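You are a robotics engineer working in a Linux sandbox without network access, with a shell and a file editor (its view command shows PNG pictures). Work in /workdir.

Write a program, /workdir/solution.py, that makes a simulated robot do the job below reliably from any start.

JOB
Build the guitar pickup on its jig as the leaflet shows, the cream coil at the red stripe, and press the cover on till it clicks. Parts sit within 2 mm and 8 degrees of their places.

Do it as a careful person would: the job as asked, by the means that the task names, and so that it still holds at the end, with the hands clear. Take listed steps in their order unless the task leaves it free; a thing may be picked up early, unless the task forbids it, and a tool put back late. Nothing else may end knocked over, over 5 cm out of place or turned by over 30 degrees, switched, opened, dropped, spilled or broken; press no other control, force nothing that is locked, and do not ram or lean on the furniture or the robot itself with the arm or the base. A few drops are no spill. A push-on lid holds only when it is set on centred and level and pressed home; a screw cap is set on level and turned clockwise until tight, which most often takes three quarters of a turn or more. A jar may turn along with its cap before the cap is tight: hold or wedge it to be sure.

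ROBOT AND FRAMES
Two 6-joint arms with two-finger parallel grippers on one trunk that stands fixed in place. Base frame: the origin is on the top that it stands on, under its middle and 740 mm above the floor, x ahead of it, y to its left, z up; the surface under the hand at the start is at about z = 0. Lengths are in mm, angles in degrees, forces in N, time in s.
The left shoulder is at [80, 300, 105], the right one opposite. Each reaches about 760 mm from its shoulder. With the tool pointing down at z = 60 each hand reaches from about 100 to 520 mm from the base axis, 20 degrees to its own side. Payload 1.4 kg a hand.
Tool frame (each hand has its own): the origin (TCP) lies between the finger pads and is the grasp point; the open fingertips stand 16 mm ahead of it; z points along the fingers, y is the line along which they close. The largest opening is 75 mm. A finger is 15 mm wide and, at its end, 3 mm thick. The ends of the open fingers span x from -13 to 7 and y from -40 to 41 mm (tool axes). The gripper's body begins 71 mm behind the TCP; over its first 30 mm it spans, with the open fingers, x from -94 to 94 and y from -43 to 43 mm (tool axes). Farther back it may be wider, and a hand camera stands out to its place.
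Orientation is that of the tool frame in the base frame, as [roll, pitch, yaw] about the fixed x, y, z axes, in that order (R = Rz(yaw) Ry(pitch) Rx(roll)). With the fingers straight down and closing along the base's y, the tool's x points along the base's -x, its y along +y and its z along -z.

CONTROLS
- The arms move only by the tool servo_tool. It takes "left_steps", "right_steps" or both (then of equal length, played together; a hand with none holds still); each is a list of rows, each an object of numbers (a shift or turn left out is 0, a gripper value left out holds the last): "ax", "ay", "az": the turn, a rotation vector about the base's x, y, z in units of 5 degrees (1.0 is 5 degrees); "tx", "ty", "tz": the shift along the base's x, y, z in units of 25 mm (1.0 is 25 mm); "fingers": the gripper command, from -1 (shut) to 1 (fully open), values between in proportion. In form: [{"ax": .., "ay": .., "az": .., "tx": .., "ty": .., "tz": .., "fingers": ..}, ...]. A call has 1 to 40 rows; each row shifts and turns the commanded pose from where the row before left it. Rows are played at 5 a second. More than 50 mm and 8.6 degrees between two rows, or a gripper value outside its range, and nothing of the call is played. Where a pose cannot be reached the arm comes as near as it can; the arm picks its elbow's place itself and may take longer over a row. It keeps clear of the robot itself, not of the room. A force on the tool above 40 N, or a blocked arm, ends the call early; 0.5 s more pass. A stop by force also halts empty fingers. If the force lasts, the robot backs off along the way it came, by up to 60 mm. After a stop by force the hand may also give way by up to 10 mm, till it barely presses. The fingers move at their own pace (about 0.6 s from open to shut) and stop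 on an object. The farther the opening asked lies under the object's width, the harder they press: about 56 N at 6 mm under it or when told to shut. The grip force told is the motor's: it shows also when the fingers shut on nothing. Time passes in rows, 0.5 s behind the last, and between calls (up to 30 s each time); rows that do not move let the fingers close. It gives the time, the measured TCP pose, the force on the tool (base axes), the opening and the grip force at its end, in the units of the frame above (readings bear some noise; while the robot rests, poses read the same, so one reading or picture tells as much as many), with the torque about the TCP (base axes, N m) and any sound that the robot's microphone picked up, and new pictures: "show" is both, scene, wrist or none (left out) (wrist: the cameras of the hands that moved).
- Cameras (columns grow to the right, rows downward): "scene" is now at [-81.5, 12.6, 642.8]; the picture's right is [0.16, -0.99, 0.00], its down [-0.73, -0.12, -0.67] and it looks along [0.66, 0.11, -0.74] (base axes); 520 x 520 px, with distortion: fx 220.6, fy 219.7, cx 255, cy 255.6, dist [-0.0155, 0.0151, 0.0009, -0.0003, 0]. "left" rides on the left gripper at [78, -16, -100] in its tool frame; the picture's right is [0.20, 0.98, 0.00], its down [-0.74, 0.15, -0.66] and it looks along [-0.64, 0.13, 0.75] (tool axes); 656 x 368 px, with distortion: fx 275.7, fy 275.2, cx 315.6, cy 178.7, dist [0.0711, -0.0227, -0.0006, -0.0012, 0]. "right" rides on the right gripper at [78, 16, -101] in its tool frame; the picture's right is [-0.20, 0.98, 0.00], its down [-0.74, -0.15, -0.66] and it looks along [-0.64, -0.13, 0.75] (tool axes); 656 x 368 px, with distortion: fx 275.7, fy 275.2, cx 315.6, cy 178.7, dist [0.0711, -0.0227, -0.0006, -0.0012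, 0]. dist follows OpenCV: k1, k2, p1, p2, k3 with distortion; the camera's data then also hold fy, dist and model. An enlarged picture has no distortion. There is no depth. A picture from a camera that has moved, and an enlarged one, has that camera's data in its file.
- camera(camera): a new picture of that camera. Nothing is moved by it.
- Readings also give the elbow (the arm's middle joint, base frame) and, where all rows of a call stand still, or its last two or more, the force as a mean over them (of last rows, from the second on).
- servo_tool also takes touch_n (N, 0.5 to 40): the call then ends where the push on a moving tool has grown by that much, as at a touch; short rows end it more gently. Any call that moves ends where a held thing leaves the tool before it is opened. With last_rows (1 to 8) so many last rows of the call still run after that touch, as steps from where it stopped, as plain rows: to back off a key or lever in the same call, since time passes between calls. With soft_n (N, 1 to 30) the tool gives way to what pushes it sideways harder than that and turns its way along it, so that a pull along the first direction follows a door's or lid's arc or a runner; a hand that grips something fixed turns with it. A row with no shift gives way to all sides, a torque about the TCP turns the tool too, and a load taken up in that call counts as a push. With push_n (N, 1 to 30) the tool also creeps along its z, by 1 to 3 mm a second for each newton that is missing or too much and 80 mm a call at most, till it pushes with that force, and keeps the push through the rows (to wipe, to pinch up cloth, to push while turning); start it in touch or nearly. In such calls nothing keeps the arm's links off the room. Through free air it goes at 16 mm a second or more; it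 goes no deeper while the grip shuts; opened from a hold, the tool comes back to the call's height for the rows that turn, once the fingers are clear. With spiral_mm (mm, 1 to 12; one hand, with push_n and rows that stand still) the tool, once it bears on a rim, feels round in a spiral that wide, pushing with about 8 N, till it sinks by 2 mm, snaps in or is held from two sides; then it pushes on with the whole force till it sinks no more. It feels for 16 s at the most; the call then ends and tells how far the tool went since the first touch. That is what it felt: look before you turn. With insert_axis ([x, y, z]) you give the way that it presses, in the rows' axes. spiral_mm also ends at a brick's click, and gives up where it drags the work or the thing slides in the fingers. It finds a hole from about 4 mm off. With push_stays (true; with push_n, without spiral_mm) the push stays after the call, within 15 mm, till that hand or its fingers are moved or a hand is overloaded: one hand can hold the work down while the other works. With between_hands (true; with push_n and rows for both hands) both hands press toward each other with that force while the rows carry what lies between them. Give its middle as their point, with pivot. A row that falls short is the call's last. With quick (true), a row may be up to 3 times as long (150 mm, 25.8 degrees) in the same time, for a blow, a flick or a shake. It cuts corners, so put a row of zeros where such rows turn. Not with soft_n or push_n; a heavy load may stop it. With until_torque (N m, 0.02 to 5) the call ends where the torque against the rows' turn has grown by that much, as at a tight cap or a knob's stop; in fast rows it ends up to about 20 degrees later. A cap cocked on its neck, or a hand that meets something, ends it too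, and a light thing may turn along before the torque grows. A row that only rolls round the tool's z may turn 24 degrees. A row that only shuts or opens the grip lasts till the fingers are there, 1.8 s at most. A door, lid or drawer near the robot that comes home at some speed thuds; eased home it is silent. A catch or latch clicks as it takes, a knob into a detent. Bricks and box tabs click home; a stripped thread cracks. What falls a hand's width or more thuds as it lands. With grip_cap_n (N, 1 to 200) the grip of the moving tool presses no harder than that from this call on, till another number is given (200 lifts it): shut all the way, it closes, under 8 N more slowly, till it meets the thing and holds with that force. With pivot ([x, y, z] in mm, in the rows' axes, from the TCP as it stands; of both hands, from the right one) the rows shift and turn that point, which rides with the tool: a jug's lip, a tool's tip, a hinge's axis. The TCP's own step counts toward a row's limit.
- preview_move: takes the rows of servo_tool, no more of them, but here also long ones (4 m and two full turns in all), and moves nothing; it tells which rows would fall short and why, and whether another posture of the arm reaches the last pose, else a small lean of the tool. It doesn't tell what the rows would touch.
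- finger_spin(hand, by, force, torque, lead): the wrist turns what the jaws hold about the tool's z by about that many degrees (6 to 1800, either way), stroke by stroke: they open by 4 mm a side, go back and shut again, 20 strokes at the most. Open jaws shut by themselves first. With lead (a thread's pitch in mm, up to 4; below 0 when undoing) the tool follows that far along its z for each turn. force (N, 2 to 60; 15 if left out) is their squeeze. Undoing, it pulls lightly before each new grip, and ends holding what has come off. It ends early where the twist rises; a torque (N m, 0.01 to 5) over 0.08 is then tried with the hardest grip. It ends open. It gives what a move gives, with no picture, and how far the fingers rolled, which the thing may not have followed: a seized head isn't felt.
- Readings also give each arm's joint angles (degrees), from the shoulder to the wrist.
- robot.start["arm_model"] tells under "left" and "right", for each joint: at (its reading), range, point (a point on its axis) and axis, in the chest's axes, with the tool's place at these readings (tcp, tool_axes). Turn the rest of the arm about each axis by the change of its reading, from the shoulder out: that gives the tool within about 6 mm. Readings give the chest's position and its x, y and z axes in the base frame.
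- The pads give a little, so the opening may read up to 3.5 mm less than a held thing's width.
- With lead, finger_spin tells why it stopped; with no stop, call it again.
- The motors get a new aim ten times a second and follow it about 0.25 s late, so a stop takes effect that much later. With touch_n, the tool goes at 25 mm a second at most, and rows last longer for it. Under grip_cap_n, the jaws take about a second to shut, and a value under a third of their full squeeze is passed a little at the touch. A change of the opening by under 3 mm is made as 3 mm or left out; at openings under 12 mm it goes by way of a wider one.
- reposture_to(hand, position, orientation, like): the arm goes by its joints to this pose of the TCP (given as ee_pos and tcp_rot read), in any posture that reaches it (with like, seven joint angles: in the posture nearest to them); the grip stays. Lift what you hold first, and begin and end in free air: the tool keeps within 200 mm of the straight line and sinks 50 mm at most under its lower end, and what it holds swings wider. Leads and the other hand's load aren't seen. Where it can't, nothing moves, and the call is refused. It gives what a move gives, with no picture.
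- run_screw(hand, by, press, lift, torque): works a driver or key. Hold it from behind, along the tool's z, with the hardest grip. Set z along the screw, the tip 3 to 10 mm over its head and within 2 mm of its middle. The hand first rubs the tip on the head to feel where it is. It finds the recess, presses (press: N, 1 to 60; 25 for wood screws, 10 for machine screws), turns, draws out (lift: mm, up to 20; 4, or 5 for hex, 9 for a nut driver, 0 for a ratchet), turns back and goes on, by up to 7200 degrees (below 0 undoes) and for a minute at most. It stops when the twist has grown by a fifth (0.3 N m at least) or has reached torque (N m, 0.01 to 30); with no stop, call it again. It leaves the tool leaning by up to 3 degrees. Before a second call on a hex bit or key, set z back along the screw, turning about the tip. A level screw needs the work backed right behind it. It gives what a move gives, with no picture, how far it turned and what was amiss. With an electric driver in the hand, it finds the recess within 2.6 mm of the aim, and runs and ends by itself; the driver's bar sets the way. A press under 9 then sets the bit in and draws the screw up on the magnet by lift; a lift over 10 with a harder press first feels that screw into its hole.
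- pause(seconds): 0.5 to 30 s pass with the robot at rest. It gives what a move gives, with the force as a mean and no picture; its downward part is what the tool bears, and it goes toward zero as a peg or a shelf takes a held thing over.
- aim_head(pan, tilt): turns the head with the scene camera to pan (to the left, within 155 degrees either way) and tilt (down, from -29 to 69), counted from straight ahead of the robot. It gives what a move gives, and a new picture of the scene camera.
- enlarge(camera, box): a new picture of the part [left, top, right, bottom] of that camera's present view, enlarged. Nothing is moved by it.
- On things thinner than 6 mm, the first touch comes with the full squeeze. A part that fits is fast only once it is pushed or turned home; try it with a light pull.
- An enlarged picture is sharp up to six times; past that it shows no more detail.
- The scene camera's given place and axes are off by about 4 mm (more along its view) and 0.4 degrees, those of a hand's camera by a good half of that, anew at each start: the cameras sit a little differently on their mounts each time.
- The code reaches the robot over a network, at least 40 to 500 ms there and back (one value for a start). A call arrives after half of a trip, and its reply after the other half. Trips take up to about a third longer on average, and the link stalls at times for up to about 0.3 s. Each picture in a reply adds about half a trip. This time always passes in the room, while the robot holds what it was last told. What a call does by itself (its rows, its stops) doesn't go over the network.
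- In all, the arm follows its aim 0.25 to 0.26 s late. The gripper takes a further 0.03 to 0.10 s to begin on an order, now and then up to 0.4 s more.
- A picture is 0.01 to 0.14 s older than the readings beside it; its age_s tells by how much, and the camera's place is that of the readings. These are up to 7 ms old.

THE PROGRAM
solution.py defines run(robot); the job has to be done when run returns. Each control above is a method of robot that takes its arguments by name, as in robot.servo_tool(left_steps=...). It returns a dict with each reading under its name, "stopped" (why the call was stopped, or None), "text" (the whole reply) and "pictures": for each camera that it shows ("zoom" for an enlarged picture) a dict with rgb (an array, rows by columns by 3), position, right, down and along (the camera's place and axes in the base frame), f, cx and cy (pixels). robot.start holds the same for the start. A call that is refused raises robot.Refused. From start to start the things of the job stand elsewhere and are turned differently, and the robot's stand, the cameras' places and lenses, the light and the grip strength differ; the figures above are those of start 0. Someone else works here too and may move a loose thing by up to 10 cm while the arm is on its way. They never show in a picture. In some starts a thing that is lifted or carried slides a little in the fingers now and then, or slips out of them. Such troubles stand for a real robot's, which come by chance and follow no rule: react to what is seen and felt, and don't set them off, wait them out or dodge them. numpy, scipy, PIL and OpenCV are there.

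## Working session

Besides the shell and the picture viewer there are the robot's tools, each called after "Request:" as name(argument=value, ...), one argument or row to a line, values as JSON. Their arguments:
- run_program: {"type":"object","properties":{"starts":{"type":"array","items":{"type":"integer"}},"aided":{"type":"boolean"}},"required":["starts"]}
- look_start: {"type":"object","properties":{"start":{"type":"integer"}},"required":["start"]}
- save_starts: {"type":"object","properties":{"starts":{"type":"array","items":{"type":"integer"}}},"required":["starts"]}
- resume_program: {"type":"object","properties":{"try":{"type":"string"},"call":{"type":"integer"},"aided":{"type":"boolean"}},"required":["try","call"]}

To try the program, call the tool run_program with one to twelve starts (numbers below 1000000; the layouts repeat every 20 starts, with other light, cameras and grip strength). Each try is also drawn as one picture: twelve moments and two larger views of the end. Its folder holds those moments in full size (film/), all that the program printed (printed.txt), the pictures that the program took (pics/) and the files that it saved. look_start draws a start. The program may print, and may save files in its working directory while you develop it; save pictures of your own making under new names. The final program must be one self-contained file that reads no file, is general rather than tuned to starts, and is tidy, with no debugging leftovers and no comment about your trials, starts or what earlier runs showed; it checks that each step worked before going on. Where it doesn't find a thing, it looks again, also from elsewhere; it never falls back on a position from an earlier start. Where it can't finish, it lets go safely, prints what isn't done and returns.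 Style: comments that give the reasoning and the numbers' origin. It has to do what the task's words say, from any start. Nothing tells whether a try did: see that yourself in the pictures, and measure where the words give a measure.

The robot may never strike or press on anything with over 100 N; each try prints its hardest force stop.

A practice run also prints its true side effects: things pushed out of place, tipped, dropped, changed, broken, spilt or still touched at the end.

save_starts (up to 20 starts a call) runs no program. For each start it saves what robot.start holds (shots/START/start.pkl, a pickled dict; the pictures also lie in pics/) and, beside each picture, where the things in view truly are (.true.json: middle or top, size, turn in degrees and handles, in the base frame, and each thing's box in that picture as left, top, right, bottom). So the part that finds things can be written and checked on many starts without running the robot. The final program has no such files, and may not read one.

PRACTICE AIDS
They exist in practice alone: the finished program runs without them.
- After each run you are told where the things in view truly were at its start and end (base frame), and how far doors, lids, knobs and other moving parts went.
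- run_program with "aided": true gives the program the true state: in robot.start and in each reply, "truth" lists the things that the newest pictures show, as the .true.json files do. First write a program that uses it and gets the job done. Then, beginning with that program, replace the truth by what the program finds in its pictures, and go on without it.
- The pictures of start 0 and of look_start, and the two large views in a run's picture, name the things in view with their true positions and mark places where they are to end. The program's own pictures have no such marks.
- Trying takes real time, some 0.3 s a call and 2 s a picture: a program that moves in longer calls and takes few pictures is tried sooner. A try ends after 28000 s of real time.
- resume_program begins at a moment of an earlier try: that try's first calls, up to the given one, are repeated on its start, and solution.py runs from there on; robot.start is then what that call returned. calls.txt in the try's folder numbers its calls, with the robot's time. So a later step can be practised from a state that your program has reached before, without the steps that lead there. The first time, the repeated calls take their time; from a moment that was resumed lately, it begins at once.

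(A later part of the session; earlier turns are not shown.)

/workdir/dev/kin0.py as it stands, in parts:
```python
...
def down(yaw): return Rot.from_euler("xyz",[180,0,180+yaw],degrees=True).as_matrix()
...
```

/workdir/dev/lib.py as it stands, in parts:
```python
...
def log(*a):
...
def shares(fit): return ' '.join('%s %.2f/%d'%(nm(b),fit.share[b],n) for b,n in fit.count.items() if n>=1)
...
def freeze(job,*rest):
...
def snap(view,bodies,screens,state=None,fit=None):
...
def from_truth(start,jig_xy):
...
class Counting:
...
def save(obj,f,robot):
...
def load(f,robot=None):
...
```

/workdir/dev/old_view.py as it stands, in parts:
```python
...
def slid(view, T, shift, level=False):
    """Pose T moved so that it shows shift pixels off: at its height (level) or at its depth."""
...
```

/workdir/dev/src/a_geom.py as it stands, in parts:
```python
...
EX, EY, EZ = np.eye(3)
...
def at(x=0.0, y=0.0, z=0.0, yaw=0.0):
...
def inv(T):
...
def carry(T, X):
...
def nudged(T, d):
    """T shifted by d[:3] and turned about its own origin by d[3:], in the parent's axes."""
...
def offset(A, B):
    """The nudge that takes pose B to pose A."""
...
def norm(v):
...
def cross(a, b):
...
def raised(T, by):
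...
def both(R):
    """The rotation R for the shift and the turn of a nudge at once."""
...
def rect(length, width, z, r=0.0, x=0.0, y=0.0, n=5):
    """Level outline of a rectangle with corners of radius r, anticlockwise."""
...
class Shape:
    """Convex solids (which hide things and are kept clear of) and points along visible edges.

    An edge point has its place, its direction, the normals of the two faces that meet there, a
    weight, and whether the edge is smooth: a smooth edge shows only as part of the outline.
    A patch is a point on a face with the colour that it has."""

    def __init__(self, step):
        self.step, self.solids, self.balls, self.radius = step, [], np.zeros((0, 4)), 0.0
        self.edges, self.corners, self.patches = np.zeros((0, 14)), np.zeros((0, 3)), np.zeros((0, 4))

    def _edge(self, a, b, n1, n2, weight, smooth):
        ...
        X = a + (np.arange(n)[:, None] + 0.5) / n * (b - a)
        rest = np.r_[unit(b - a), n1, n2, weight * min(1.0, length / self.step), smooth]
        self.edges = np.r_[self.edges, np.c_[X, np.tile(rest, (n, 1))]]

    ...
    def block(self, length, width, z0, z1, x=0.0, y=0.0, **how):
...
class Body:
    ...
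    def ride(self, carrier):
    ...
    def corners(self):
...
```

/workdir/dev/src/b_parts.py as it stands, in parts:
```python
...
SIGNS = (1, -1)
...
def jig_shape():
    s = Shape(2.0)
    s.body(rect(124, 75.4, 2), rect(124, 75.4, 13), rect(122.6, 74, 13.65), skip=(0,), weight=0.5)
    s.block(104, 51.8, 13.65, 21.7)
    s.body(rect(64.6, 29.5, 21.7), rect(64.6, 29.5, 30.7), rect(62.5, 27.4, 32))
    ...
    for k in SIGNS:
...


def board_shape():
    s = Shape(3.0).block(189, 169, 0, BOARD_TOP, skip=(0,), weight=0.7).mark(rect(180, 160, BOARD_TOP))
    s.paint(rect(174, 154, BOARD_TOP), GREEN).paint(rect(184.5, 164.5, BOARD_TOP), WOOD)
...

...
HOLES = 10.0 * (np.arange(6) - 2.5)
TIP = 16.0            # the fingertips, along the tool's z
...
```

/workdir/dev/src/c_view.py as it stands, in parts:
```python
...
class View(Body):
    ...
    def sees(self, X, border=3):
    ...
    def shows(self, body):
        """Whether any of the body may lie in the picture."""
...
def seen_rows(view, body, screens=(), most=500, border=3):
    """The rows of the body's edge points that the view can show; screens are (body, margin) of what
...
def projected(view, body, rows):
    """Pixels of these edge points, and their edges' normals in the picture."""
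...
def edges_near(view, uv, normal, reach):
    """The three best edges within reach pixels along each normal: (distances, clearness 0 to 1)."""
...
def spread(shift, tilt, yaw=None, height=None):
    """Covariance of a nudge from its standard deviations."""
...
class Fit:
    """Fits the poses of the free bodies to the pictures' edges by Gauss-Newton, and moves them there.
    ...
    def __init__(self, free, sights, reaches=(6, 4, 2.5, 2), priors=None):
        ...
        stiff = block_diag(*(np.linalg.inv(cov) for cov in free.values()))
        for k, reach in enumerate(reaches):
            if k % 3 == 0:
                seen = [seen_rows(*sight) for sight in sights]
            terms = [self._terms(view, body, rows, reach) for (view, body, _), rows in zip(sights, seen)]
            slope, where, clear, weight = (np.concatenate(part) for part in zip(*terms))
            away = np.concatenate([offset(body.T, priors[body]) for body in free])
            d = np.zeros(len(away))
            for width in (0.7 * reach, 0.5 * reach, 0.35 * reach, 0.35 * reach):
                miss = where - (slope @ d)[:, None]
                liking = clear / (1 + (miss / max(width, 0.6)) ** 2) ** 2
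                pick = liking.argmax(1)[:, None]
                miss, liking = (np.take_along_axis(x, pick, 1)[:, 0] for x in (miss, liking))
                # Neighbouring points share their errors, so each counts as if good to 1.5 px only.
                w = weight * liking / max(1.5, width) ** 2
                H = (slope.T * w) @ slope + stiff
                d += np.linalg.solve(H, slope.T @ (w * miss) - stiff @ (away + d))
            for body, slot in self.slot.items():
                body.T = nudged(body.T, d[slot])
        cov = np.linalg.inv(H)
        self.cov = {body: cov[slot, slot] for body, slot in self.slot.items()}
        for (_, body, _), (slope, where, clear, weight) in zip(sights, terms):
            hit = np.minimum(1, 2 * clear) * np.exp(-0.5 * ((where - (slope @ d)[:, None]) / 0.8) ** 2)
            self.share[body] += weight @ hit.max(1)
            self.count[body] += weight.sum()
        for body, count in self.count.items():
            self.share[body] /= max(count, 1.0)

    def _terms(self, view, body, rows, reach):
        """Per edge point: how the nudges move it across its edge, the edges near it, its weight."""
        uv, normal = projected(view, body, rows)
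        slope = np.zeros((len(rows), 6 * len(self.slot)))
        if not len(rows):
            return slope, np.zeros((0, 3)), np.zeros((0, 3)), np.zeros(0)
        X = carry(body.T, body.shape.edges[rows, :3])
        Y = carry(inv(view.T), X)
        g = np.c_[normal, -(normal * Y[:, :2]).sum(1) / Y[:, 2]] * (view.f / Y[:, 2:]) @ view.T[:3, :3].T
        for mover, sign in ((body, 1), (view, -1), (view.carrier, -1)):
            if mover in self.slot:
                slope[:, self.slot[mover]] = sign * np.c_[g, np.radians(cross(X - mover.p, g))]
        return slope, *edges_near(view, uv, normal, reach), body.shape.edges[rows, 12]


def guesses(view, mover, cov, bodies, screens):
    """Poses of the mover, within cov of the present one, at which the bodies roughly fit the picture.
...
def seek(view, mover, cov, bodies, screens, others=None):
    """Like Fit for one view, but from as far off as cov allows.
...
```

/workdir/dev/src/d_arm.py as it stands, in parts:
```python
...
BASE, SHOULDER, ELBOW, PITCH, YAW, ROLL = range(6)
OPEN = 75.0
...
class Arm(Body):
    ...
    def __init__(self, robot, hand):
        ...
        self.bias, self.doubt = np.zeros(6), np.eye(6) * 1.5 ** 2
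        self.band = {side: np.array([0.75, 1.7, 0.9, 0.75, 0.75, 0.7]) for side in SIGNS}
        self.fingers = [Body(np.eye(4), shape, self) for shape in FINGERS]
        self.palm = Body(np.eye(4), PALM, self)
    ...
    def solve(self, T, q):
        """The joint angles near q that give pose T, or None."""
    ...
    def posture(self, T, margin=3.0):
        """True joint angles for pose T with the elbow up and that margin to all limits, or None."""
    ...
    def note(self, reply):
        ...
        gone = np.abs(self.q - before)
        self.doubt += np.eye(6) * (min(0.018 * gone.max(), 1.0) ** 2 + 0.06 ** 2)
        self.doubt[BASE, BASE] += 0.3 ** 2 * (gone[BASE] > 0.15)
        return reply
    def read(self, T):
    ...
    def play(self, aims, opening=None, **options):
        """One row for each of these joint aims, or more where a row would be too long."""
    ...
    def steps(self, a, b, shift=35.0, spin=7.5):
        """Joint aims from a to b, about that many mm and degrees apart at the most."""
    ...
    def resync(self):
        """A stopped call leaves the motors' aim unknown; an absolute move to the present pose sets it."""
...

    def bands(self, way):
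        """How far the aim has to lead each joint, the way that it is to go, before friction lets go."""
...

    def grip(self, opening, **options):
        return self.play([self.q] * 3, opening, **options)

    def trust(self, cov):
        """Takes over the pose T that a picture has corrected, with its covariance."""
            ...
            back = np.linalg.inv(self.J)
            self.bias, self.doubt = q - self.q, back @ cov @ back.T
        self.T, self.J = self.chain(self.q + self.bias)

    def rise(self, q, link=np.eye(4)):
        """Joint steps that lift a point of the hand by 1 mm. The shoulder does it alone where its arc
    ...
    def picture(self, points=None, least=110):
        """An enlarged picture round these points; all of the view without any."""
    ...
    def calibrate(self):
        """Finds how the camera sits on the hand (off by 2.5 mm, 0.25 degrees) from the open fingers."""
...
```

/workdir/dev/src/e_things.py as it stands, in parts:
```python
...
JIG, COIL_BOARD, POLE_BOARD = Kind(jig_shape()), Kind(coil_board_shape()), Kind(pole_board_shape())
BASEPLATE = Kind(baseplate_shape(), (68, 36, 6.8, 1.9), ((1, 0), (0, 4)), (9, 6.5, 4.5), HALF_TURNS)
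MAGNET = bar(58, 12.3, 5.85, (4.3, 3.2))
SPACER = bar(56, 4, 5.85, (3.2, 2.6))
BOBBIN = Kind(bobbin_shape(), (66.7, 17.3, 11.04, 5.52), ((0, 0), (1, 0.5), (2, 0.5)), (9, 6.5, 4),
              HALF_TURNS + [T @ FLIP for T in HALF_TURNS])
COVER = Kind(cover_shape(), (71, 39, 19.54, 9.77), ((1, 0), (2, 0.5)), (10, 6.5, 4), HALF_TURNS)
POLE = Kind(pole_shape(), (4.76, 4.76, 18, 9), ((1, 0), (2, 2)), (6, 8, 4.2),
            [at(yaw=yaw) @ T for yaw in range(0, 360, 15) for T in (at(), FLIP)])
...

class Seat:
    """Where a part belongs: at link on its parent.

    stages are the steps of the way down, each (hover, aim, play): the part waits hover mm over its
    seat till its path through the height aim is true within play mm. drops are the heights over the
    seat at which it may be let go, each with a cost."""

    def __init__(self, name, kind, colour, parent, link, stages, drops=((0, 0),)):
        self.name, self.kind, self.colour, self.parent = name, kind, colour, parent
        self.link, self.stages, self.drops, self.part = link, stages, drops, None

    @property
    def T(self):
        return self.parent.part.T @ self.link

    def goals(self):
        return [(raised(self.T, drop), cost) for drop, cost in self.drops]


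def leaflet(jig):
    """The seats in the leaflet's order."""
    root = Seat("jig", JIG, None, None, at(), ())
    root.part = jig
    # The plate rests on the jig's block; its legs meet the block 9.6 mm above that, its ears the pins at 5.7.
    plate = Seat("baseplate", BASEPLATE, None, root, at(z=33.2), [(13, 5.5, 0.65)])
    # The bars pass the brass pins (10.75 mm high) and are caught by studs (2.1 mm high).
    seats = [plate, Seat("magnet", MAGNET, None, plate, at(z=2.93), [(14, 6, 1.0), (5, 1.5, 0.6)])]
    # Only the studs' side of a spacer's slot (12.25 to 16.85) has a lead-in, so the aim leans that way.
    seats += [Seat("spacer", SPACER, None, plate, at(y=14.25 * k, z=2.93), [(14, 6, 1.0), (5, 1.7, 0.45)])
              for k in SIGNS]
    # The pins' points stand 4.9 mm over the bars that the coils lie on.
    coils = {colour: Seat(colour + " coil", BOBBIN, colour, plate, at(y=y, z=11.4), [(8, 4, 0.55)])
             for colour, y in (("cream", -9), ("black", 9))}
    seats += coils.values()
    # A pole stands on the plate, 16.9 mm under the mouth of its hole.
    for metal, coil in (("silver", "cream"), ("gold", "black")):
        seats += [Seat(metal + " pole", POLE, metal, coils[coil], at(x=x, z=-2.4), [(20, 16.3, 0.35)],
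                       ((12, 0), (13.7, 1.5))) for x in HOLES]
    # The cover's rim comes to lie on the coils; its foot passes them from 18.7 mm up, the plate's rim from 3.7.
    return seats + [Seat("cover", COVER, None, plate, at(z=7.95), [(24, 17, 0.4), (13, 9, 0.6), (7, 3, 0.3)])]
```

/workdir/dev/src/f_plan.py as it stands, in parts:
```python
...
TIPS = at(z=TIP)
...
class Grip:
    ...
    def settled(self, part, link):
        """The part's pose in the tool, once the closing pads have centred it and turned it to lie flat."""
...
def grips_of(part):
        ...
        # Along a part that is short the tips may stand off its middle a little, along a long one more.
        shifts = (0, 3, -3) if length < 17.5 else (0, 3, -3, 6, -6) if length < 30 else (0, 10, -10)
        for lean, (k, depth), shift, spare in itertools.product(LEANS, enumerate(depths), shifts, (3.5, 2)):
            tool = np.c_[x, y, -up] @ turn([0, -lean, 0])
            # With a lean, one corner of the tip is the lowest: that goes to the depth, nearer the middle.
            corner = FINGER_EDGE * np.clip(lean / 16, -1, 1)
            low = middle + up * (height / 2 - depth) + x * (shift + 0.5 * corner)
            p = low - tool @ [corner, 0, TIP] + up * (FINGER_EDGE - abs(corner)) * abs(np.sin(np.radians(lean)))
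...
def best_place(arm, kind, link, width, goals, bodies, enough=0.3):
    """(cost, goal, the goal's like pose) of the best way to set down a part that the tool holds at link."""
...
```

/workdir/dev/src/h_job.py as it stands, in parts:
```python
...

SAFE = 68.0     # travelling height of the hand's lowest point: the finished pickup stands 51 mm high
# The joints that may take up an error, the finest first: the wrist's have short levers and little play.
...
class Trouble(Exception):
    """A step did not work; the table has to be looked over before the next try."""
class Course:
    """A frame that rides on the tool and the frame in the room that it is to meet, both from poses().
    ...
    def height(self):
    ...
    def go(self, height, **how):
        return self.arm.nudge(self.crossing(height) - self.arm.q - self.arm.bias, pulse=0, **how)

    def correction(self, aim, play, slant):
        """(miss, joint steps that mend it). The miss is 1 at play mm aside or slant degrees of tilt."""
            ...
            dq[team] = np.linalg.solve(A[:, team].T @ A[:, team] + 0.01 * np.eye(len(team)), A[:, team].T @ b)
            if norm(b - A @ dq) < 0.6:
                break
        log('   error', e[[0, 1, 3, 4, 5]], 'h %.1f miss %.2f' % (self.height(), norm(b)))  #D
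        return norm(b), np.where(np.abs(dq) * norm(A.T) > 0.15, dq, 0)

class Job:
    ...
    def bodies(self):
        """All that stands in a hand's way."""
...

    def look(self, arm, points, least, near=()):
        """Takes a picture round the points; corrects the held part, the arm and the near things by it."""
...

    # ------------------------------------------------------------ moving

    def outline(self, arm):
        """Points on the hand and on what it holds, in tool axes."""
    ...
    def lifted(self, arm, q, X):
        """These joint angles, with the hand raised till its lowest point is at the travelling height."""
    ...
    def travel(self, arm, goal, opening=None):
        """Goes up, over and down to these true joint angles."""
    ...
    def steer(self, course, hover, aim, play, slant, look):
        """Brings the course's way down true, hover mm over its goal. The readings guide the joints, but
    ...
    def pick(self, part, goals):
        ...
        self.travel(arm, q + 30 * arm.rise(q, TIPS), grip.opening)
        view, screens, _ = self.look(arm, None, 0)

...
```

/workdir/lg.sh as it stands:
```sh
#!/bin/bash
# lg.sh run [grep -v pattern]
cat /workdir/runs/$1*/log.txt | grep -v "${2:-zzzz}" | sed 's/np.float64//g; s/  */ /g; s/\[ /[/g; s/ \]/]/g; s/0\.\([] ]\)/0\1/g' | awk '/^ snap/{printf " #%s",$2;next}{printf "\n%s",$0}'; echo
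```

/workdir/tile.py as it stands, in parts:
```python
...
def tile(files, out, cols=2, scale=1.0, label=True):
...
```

View /tmp/a.png

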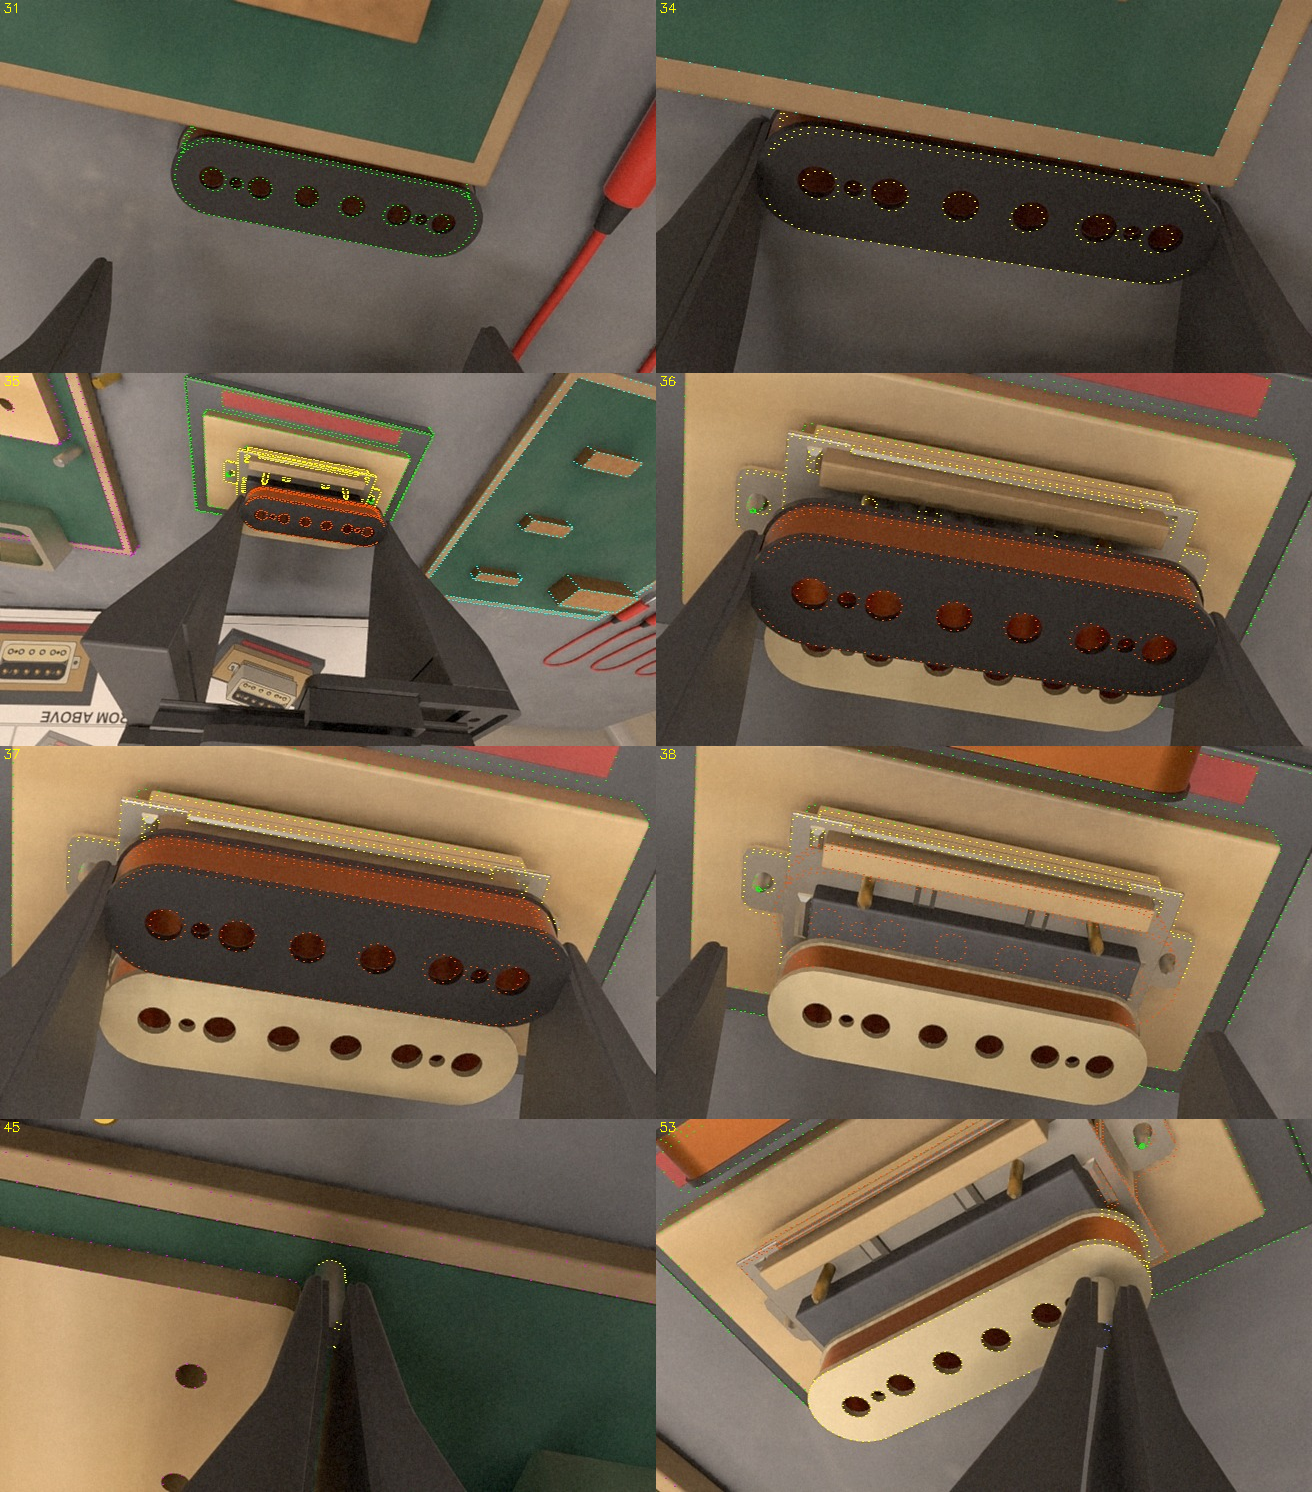

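```bash
cd /workdir; python3 - <<'E'
p='dev/src/a_geom.py';s=open(p).read()
s=s.replace('''    weight, and whether the edge is smooth: a smooth edge shows only as part of the outline.
''','''    weight, whether the edge is smooth (it then shows only as part of the outline) and the edge's number.
''')
s=s.replace("np.zeros((0, 14))","np.zeros((0, 15))").replace("length / self.step), smooth]","length / self.step), smooth, len(self.edges)]")
open(p,'w').write(s)
p='dev/src/b_parts.py';s=open(p).read()
s=s.replace("BOARD_TOP, skip=(0,), weight=0.7)","BOARD_TOP, skip=(0,), weight=0.3)").replace("skip=(0,), weight=0.5)\n    s.block(104","skip=(0,), weight=0.4)\n    s.block(104")
open(p,'w').write(s)

p='dev/src/c_view.py';s=open(p).read()
old=s[s.index('        for k, reach in enumerate(reaches):'):s.index('def guesses')]
new='''        for k, reach in enumerate(reaches):
            if k % 3 == 0:
                seen = [seen_rows(*sight) for sight in sights]
            terms = [self._terms(view, body, rows, reach) for (view, body, _), rows in zip(sights, seen)]
            slope, where, clear, weight, shared = (np.concatenate(part) for part in zip(*terms))
            if not len(slope):
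                return
            first = np.flatnonzero(shared)
            away = np.concatenate([offset(body.T, priors[body]) for body in free])
            d = np.zeros(len(away))
            for width in (0.7 * reach, 0.5 * reach, 0.35 * reach, 0.35 * reach):
                miss = where - (slope @ d)[:, None]
                liking = clear / (1 + (miss / max(width, 0.6)) ** 2) ** 2
                pick = liking.argmax(1)[:, None]
                miss, liking = (np.take_along_axis(x, pick, 1)[:, 0] for x in (miss, liking))
                w = weight * liking / max(1.2, width) ** 2
                # The points of one straight edge share an error, which more points do not average out.
                A = np.c_[slope, miss]
                sums = np.add.reduceat(A * w[:, None], first)
                N = (A.T * w) @ A - (sums.T / (np.add.reduceat(w, first) + shared[first] ** -2)) @ sums
                H = N[:-1, :-1] + stiff
                d += np.linalg.solve(H, N[:-1, -1] - stiff @ (away + d))
            for body, slot in self.slot.items():
                body.T = nudged(body.T, d[slot])
        cov = np.linalg.inv(H)
        self.cov = {body: cov[slot, slot] for body, slot in self.slot.items()}
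        for (_, body, _), (slope, where, clear, weight, _) in zip(sights, terms):
            hit = np.minimum(1, 2 * clear) * np.exp(-0.5 * ((where - (slope @ d)[:, None]) / 0.8) ** 2)
            self.share[body] += weight @ hit.max(1)
            self.count[body] += weight.sum()
        for body, count in self.count.items():
            self.share[body] /= max(count, 1.0)

    def _terms(self, view, body, rows, reach):
        """Per edge point: how the nudges move it across its edge, the edges near it, its weight and,
        at each edge's first point, the edge's own error in pixels (0.08 mm, more for a vague edge)."""
        slope, E = np.zeros((len(rows), 6 * len(self.slot))), body.shape.edges[rows]
        if not len(rows):
            return slope, np.zeros((0, 3)), np.zeros((0, 3)), np.zeros(0), np.zeros(0)
        uv, normal = projected(view, body, rows)
        X = carry(body.T, E[:, :3])
        Y = carry(inv(view.T), X)
        g = np.c_[normal, -(normal * Y[:, :2]).sum(1) / Y[:, 2]] * (view.f / Y[:, 2:]) @ view.T[:3, :3].T
        for mover, sign in ((body, 1), (view, -1), (view.carrier, -1)):
            if mover in self.slot:
                slope[:, self.slot[mover]] = sign * np.c_[g, np.radians(cross(X - mover.p, g))]
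        shared = np.hypot(0.2, 0.08 / E[:, 12].clip(0.25, 1) * view.f / Y[:, 2]) * (np.diff(E[:, 14], prepend=-1) != 0)
        return slope, *edges_near(view, uv, normal, reach), E[:, 12], shared


'''
s=s.replace(old,new)
open(p,'w').write(s)

p='dev/src/d_arm.py';s=open(p).read()
s=s.replace('''        self.band = {side: np.array([0.75, 1.7, 0.9, 0.75, 0.75, 0.7]) for side in SIGNS}
''','''        # The friction bands in degrees: [for a push, for a pulse][going up in angle, going down][joint].
        self.band = np.tile([[[0.7, 1.4, 0.9, 0.7, 0.7, 0.7]], [[0.8, 1.8, 1.0, 0.8, 0.8, 0.75]]], (1, 2, 1))
''')
old=s[s.index('    def bands('):s.index('    def grip')]
new='''    def lead(self, way, brief=False):
        """How far the aim has to lead each joint, the way that it is to go, before friction lets go."""
        return np.sign(way) * self.band[np.broadcast_to(brief, 6).astype(int), (way < 0).astype(int), range(6)]

    def follow(self, path, opening=None):
        """Goes through these true joint angles, with the aim leading by most of the friction."""
        aims, before = [], self.q
        for q in path:
            q = q - self.bias
            way = np.where(np.abs(q - before) > 0.3, q - before, 0)
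            aims += [step + 0.8 * self.lead(way) for step in self.steps(before, q)]
            before = q
        return self.play(aims + [aims[-1], before], opening)

    def nudge(self, dq, pace=0.8, learn=True, together=False):
        """Moves the joints by dq, pace degrees a row. A joint follows a brief pulse by half of what exceeds
        its friction band and a longer push by all of it; the bands are learned from what nudges achieve."""
        q, brief = self.q, np.abs(dq) < 0.55
        if together:
            brief[:] = brief.all()
        # A joint that is to stay keeps its aim, or it would creep on under its load.
        start, lead = np.where(dq, q, self.aim), self.lead(dq, brief)
        end = start + dq + (dq != 0) * (self.band[0, 0] - self.band[0, 1]) / 2
        n = 0 if brief.all() else int(np.ceil(np.abs(dq).max() / pace))
        aims = [start + ~brief * (lead + dq * min(1, k / n)) for k in range(1, n + 2) if n]
        if dq[brief].any():
            aims.append(np.where(brief, start + lead + 2 * dq, end))
        reply = self.play(aims + [end])
        short = (dq - (self.q - q)) * np.sign(dq) * np.where(brief, 2, 1)
        for j in np.flatnonzero(dq) if learn else ():
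            k = int(brief[j]), int(dq[j] < 0), j
            self.band[k] = np.clip(self.band[k] + np.clip(0.4 * short[j], -0.25, 0.25), 0.2, 3.0 if j == SHOULDER else 2.0)
        log('   nudge', dq, 'got', self.q - q, reply['stopped'] or '')  #D
        return reply

'''
s=s.replace(old,new)
s=s.replace("return self.play([self.q] * 3, opening, **options)","return self.play([self.aim] * 3, opening, **options)")
s=s.replace("back @ cov @ back.T\n","2 * back @ cov @ back.T\n")
s=s.replace("min(0.018 * gone.max(), 1.0) ** 2 + 0.06 ** 2)","min(0.012 * gone.max(), 0.6) ** 2 + 0.05 ** 2)")
s=s.replace("self.doubt[BASE, BASE] += 0.3 ** 2 * (gone[BASE] > 0.15)","self.doubt[BASE, BASE] += (0.3 * (gone[BASE] > 0.15) + min(0.012 * gone[BASE], 0.6)) ** 2")
open(p,'w').write(s)

p='dev/src/e_things.py';s=open(p).read()
old=s[s.index('class Seat'):]
new='''class Seat:
    """Where a part belongs: at link on its parent.

    The part waits hover mm over its seat, clear of its neighbours, till its way down is true within
    play mm at the height aim, where it first has to fit. drops are the heights over the seat at
    which it may be let go, each with a cost."""

    def __init__(self, name, kind, colour, parent, link, hover=0, aim=0, play=0, drops=((0, 0),)):
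        self.name, self.kind, self.colour, self.parent, self.link = name, kind, colour, parent, link
        self.hover, self.aim, self.play, self.drops, self.part = hover, aim, play, drops, None

    @property
    def T(self):
        return self.parent.part.T @ self.link

    def goals(self):
        return [(raised(self.T, drop), cost) for drop, cost in self.drops]


def leaflet(jig):
    """The seats in the leaflet's order. Each play is about half of what the lead-ins catch."""
    root = Seat("jig", JIG, None, None, at())
    root.part = jig
    # The plate rests on the jig's block; its legs meet the block 9.6 mm above that, its ears the pins at 5.7.
    plate = Seat("baseplate", BASEPLATE, None, root, at(z=33.2), 13, 5.5, 0.65)
    # The bars pass the brass pins (10.75 mm high) and are caught by studs (2.1 mm high).
    seats = [plate, Seat("magnet", MAGNET, None, plate, at(z=2.93), 13, 1.5, 0.6)]
    # Only the studs' side of a spacer's slot (12.25 to 16.85) has a lead-in, so the aim leans that way.
    seats += [Seat("spacer", SPACER, None, plate, at(y=14.25 * k, z=2.93), 13, 1.7, 0.45) for k in SIGNS]
    # The pins' points stand 4.9 mm over the bars that the coils lie on. The way down bends toward the
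    # robot, so the near coil goes first.
    coils = {colour: Seat(colour + " coil", BOBBIN, colour, plate, at(y=y, z=11.4), 14, 4, 0.5)
             for colour, y in (("cream", -9), ("black", 9))}
    seats += coils.values()
    # A pole stands on the plate, 16.9 mm under the mouth of its hole; once it is in, it slides down.
    for metal, coil in (("silver", "cream"), ("gold", "black")):
        seats += [Seat(metal + " pole", POLE, metal, coils[coil], at(x=x, z=-2.4), 21, 16.0, 0.38,
                       ((12, 0), (13.7, 1.5))) for x in HOLES]
    # The cover's rim comes to lie on the coils; its foot passes them from 18.7 mm up, the plate's rim from 3.7.
    return seats + [Seat("cover", COVER, None, plate, at(z=7.95), 23, 17, 0.45)]
'''
s=s.replace(old,new).replace("(9, 6.5, 4),\n              HALF","(10.3, 8, 5),\n              HALF")
open(p,'w').write(s)

p='dev/src/f_plan.py';s=open(p).read()
s=s.replace('''        shifts = (0, 3, -3) if length < 17.5 else (0, 3, -3, 6, -6) if length < 30 else (0, 10, -10)
''','''        shifts = (0, 3, -3) if length < 17.5 else (0, 3, -3, 6, -6) if length < 30 else (0, 10, -10)
        best = -2 if length < 5 else 0   # a standing pole shows best from near the fingers' straight edge
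''')
s=s.replace("+ x * (shift + 0.5 * corner)","+ x * (shift + 0.5 * corner + best * (not shift))")
open(p,'w').write(s)

p='dev/src/h_job.py';s=open(p).read()
s=s.replace("pulse=0, **how","together=True, **how").replace("SAFE = 68.0 ","SAFE = 72.0 ")
s=s.replace('''            if norm(b - A @ dq) < 0.6:
                break
''','''            left = b - A @ dq
            if norm(left[[0, 1, 5]]) < 0.55 and norm(left[3:5]) < 0.85:
                break
        miss = max(norm(b[[0, 1, 5]]), norm(b[3:5]))
''').replace("(self.height(), norm(b)))","(self.height(), miss))").replace("return norm(b), np.where","return miss, np.where")
old=s[s.index('    def look(self'):s.index('    # ------------------------------------------------------------ moving')]
new='''    def look(self, arm, points, least=0, near=(), sought=None):
        """Takes a picture round the points, or a wide one, and corrects the held part, the arm and the
        near things by it. A sought thing, whose place is less sure, is searched for in it."""
        view = arm.picture(points, least)
        shown = [thing for thing in self.things if view.shows(thing)]
        screens = [(body, 0.7) for body in arm.fingers + [arm.palm]] + [(thing, 0.2) for thing in shown]
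        state = freeze(self, arm, view, near, sought)  #D
        if arm.held:
            self.look_in_hand(arm, view, screens)
        marks = [thing for thing in shown if thing.steady] + list(near)
        # A board's corner alone leaves the distance open; the size of big parts settles it.
        extras = [thing for thing in shown if points is None and thing.carrier is None and thing not in marks
                  and thing.kind in (BASEPLATE, BOBBIN, COVER) and view.sees(thing.p)][:3]
        free = {thing: thing.cov for thing in list(near) + extras}
        priors, cov = {body: body.T for body in [arm, *shown]}, arm.J @ arm.doubt @ arm.J.T
        fit = seek(view, arm, cov, marks + extras, screens, free)
        if sought:
            seek(view, sought, sought.cov + spread(1.5, 0.5), [sought], screens)
            fit = Fit({arm: cov, sought: sought.cov} | free, [(view, body, screens) for body in marks + [sought]],
                      (4, 3, 2.5, 2), priors)
        before = arm.bias  #D
        arm.trust(fit.cov[arm])
        log('   look', least, 'dbias', arm.bias - before, shares(fit), 'sd', np.sqrt(np.diag(fit.cov[arm]))[:3])  #D
        if points is None: log('   bias', arm.hand, arm.q.round(), arm.bias)  #D
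        snap(view, list(fit.count) + ([arm.held] if arm.held else []), screens, state, fit)  #D
        for thing in extras:
            thing.T = priors[thing]
        if points is None:   # a wide picture can mistake edges that lie 2 mm apart
            arm.doubt += np.eye(6) * 0.25 ** 2
        return fit

    def look_in_hand(self, arm, view, screens):
        """Fits the held part close to where it was taken; where that fits worse than before, it has slid."""
        part, R = arm.held, both(arm.T[:3, :3])
        tight, loose = (R @ np.diag(np.square(sd)) @ R.T
                        for sd in ([0.2, 0.15, 0.25, 1.0, 1.5, 1.0], [2.0, 0.3, 3.0, 2.0, 9.0, 2.0]))
        fit = Fit({part: tight}, [(view, part, screens)], priors={part: arm.T @ arm.taken})
        share, link = fit.share[part], part.link
        log('   held', offset(part.link, arm.taken), round(share, 2), int(fit.count[part]))  #D
        if share < 0.8 * part.share and part.kind is not POLE:
            fit = seek(view, part, loose, [part], screens)
            log('   SLID', offset(part.link, arm.taken), round(fit.share[part], 2), int(fit.count[part]))  #D
            if fit.share[part] > share + 0.08:
                arm.taken = part.link
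            else:
                part.link = link

'''
s=s.replace(old,new)
old=s[s.index('        view, screens, _ = self.look(arm, None, 0)'):]
new='''        self.look(arm, None)

        def around():
            return np.r_[part.corners(), carry(part.T @ grip.link, [TIP * EZ])]

        before = part.T  #D
        fit = self.look(arm, around(), 280, sought=part)
        log('  found', offset(part.T, before), round(fit.share[part], 2), int(fit.count[part]))  #D
        part.cov = spread(0.5, 0.5, 0.7, 0.1)
        course = Course(arm, lambda: (TIPS, part.T @ grip.link @ TIPS), 25)

        def look():
            self.look(arm, around(), 280, [part])

        depth = part.corners()[:, 2].max() - course.poses()[1][2, 3]
        if not self.steer(course, depth + 7, 0, 0.9, 2.5, look):
            raise Trouble("the hand does not come over the part")
        for _ in range(4):
            course.go(-0.2)
            if abs(course.height() + 0.2) < 0.8:
                break
        look()
        course.correction(0, 1, 1)  #D
        reply = arm.grip(0)
        log('  closed', arm.opening, arm.squeeze, grip.width)  #D
        part.T = arm.T @ grip.settled(part, inv(arm.T) @ part.T)
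        part.cov = spread(0.4, 1.0, 1.0, 0.2)
        part.share = self.look(arm, around(), 200, [part]).share[part]
        part.ride(arm)
        arm.held, arm.taken = part, part.link
        log('  link', offset(part.link, inv(grip.link)))  #D
        return grip

    def place(self, grip, seat):
        arm = grip.arm
        part = arm.held
        best = best_place(arm, part.kind, inv(part.link), grip.width, seat.goals(), self.bodies())
        if best is None:
            raise Trouble("no way to set it down")
        _, goal, alike = best
        arm.taken = part.link = part.link @ inv(alike)
        drop = goal[2, 3] - seat.T[2, 3]
        foot = at(z=part.shape.corners[:, 2].min())
        course = Course(arm, lambda: (part.link @ foot, seat.T @ foot), 0 if part.kind is POLE else part.kind.half[0])
        self.travel(arm, self.lifted(arm, arm.posture(goal @ inv(part.link)), self.outline(arm)))
        near = [s.part for s in (seat.parent, seat.parent.parent) if s and not s.part.steady]
        self.look(arm, None, 0, near)

        def look(*more):
            return self.look(arm, np.r_[part.corners(), carry(seat.parent.part.T, rect(84, 36, 0))], 200, near, *more)

        if not self.steer(course, seat.hover, seat.aim, seat.play, 2.0 if part.kind is POLE else 1.3, look):
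            raise Trouble("the part does not come over its place")
        if part.kind is COVER: raise Trouble('cover')  #D
        course.go(drop - (0 if drop else 1.5), pace=0.4, learn=False)
        arm.doubt += np.eye(6) * 0.15 ** 2
        look()
        course.correction(drop, 1, 1)  #D
        arm.grip(min(OPEN, grip.width + 5))
        part.ride(None)
        arm.held = None
        part.T = seat.T
        part.cov = spread(0.4, 0.2, 0.5, 0.1)
        arm.nudge(22 * arm.rise(arm.q + arm.bias, TIPS), pace=1.2, together=True)
        look(part)
        log('  placed', offset(part.T, seat.T))  #D
        seat.part = part
'''
s=s.replace(old,new)
open(p,'w').write(s)
E
python3 /tmp/t2.py
cat > solution.py <<'E'
import sys; sys.path.insert(0,'/workdir/dev')
from lib import *
def run(robot):
    robot=Counting(robot)
    job=Job(robot);job.things=from_truth(0,(300,80));seats=leaflet(job.things[0])
    for a in job.arms:
        a.resync();a.calibrate()
    for k,seat in enumerate(seats):
        log('==',k,seat.name,'call',robot.n,'t',robot.t);save((job,seats),f's{k}.pkl',robot)
        part=[t for t in job.things if t.kind is seat.kind and t.colour==seat.colour and not any(s.part is t for s in seats)][0]
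        try:
            grip=job.pick(part,seat.goals());job.place(grip,seat)
        except Trouble as e: log('TROUBLE',e);break
    log('== end call',robot.n,'t',robot.t);save((job,seats),f'send.pkl',robot)
E
```

```text
28 [305.99  88.57  63.23  -0.92   1.93  -1.51   2.06   0.45  -3.06   0.83] 0.16555626392364503
[0.25 2.53 0.24 2.39 2.5  0.43 0.29 2.53 0.29 0.27 0.36 0.36 0.56 0.2  0.34 2.47 2.48 0.3  0.31 0.69]
[0.84 0.8  0.84 0.8  0.8  0.84 0.84 0.79 0.84 0.84 0.83 0.84 0.83 0.84 0.84 0.8  0.79 0.83 0.84 0.83]
9 [352.14 321.34  65.15   0.6    1.72  -1.31   1.85  -0.32  -1.81   0.95] 0.12655508518218994
[0.33 0.22 0.47 0.53 0.16 0.15 0.5  0.58 0.53 0.29 0.54 0.42 0.09 0.21 0.59 1.   0.22 0.39 0.59 1.37]
[0.95 0.95 0.95 0.95 0.96 0.95 0.95 0.95 0.95 0.95 0.96 0.95 0.95 0.95 0.95 0.95 0.95 0.95 0.95 0.93]
49 [351.01 242.16  67.26  -0.21   1.72  -1.43   1.72   0.03  -2.53   0.88] 0.2602367877960205
[0.24 0.22 0.11 0.29 0.17 0.24 0.12 0.27 0.09 0.15 0.23 0.12 0.21 0.18 0.06 0.23 0.45 0.1  0.43 0.26]
[0.89 0.89 0.88 0.88 0.88 0.89 0.88 0.88 0.88 0.88 0.88 0.88 0.88 0.88 0.88 0.88 0.88 0.88 0.89 0.89]
```

Request:
run_program(
  starts=[0],
  aided=true,
)

```text
start 0: the program ran to its end; ended at 340 s after 248 calls; force stops 0; side effects: hb right is still touched; picture: runs/020_start0/film.png
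truly, at the start (base frame, mm): pickup baseplate middle [350.0, 325.0, 29.0], turned -90.0 degrees; bar magnet middle [350.0, 240.0, 23.0], turned -90.0 degrees; maple spacer middle [300.0, 240.0, 23.0], turned -90.0 degrees; maple spacer middle [255.0, 240.0, 23.0], turned -90.0 degrees; cream coil bobbin middle [230.0, 359.0, 18.0], turned -18.0 degrees; black coil bobbin middle [400.0, 349.0, 6.0], turned -90.0 degrees; gold pole piece middle [397.0, -208.0, 9.0], turned -20.0 degrees; open pickup cover middle [374.0, -106.0, 22.0], turned -91.0 degrees; blue mini plug middle [374.0, -288.0, 5.0], turned 90.0 degrees; blue mini plug middle [374.0, -322.0, 5.0], turned 90.0 degrees; blue mini plug middle [374.0, -252.0, 5.0], turned 90.0 degrees; blue harness lead middle [449.0, -270.0, 2.0]; blue mini plug middle [374.0, -358.0, 5.0], turned 90.0 degrees; blue harness lead middle [449.0, -340.0, 2.0]; coil parts board middle [305.0, 285.0, 14.0], turned -90.0 degrees; blue mini plug middle [374.0, -392.0, 5.0], turned 90.0 degrees
truly, at the end (base frame, mm): pickup baseplate middle [300.0, 80.0, 33.0], turned 90.0 degrees; bar magnet middle [300.0, 81.0, 36.0], turned -90.0 degrees; cream coil bobbin middle [291.0, 80.0, 45.0], turned -90.0 degrees; black coil bobbin middle [309.0, 81.0, 45.0], turned -90.0 degrees; silver pole piece middle [319.0, -144.0, 14.0], turned 107.0 degrees; silver pole piece middle [230.0, -92.0, 21.0], turned -75.0 degrees; gold pole piece middle [207.0, -83.0, 9.0], turned 9.0 degrees; gold pole piece middle [269.0, -233.0, 9.0], turned 76.0 degrees; gold pole piece middle [397.0, -208.0, 9.0], turned -20.0 degrees; open pickup cover middle [374.0, -106.0, 22.0], turned -91.0 degrees; pole piece board middle [305.0, -125.0,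 10.0], turned -90.0 degrees; blue harness lead middle [449.0, -270.0, 2.0]; blue mini plug middle [374.0, -322.0, 5.0], turned 90.0 degrees; blue mini plug middle [374.0, -358.0, 5.0], turned 90.0 degrees; pickup jig middle [300.0, 80.0, 16.0], turned -90.0 degrees; blue mini plug middle [374.0, -392.0, 5.0], turned 90.0 degrees
```

```bash
cd /workdir; ./lg.sh 020_start0 'nudge\|held\|told\|error\|look\|snap\|bias' | cut -c1-190
```

```text
mount left [-1.72 0.05 0.35 -0.11 -0.13 0.07] [(0.64), (0.62)]
mount right [-3.32 -1.32 3.63 -0.04 -0.16 0.08] [(0.65), (0.67)]
== 0 baseplate call 4 t 2.0
grip left cost 0.0 36.0 43.0 tool [-1. -0 0 0 0 -1.]
 found [0.01 0.24 0.03 -0.04 -0.02 0.01] 0.73 270
 closed 35.3 56.3 36.0
 link [0.53 -0.14 1.81 1.28 1.15 -0.35]
 placed [-0.21 0.31 -0.01 -0.03 -0 0.03]
== 1 magnet call 32 t 46.2
grip left cost 0.0 12.3 19.3 tool [1. 0 0 0 0 -1.]
 found [-0.01 -0.14 0.02 -0.01 0.03 0.13] 0.84 168
 closed 11.2 55.9 12.3
 link [-0.09 0.03 0.76 -0.09 -1.35 -0.04]
 placed [0.28 0.16 -0.01 0.04 0.02 -0.11]
== 2 spacer call 53 t 72.6
grip left cost 0.0 4.0 11.0 tool [1. 0 0 0 0 -1.]
 found [0.03 -0.04 0.04 -0.04 0.1 0.09] 0.93 137
 closed 2.9 55.8 4.0
 link [0.75 -0.08 0.19 0.26 -0.91 -0.15]
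 placed [0.02 -0.19 0 0.02 0.02 -0.38]
== 3 spacer call 72 t 98.0
grip left cost 0.0 4.0 11.0 tool [1. 0 0 0 0 -1.]
 found [0.05 -0.07 0.04 -0.06 0.07 0.05] 0.92 135
 closed 2.9 56.1 4.0
 link [0 -0.14 1.03 0.61 0.13 -0.15]
 placed [-0.4 0.2 -0.01 0 -0.01 -0.13]
== 4 cream coil call 94 t 126.8
grip left cost 0.0 66.7 73.7 tool [-0.95 0.31 0 0 0 -1.]
 found [0.07 0.43 0.05 -0.2 -0.22 -0.2] 0.86 291
 closed 65.3 56.2 66.7
 link [-2.33 -0.24 0.07 1.47 0.02 0.57]
 SLID [-0.33 -0.02 0.55 0.06 0.13 -0.04] 0.74 296
 placed [0.25 0.08 0.08 0.02 -0.01 0]
== 5 black coil call 120 t 164.0
grip left cost 0.0 66.7 73.7 tool [-0 1. 0 0 0 -1.]
 found [0.01 0.42 0.01 0.02 -0.35 0.11] 0.81 216
 closed 65.3 56.1 66.7
 link [-0.18 -0.2 1.1 1.58 -1.38 -0.61]
 placed [-0.6 0.04 0.04 0.04 -0.06 0.04]
== 6 silver pole call 146 t 197.1
grip left cost 0.0 4.76 11.76 tool [1. 0 0 0 0 -1.]
 found [0.31 -0.11 -0.01 -0.19 -0.03 0.06] 0.75 92
 closed 3.1 55.7 4.76
 link [-0.58 -0.03 0.22 -0.25 -0 0.42]
 placed [0.12 -0.16 -0.03 0.01 0.01 -0.01]
== 7 silver pole call 168 t 226.4
grip right cost 0.0 4.76 11.76 tool [-0.26 0.97 0 0 0 -1.]
 found [0.58 -0.02 0.03 -0.09 -0.01 0.17] 0.85 93
 closed 3.2 56.4 4.76
 link [-0.42 0.23 -1.64 -0.24 0.54 -0.19]
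 placed [0.04 -0.08 -0.03 -0.01 -0.05 -0.03]
== 8 silver pole call 202 t 276.3
grip right cost 0.5 4.76 11.76 tool [-0.71 0.71 0 0.1 0.1 -0.99]
 found [0.48 0.07 0.03 0 -0.01 -0.13] 0.9 90
 closed 3.2 56.0 4.76
 link [0.01 0.27 -0.93 -0.7 -1.04 -0.03]
 placed [0.18 0.04 0.01 -0.01 -0.01 0.08]
== 9 silver pole call 233 t 315.7
grip right cost 3.2 4.76 11.76 tool [0.96 0.29 0 -0.17 0.55 -0.82]
 found [3.49 -10.71 -0.02 0.02 0 -0.16] 0.45 26
 closed 0.0 41.6 4.76
 link [-6.32 -1.05 -5.09 -2.21 -2.21 -1.66]
TROUBLE no way to set it down
== end call 248 t 339.6
```

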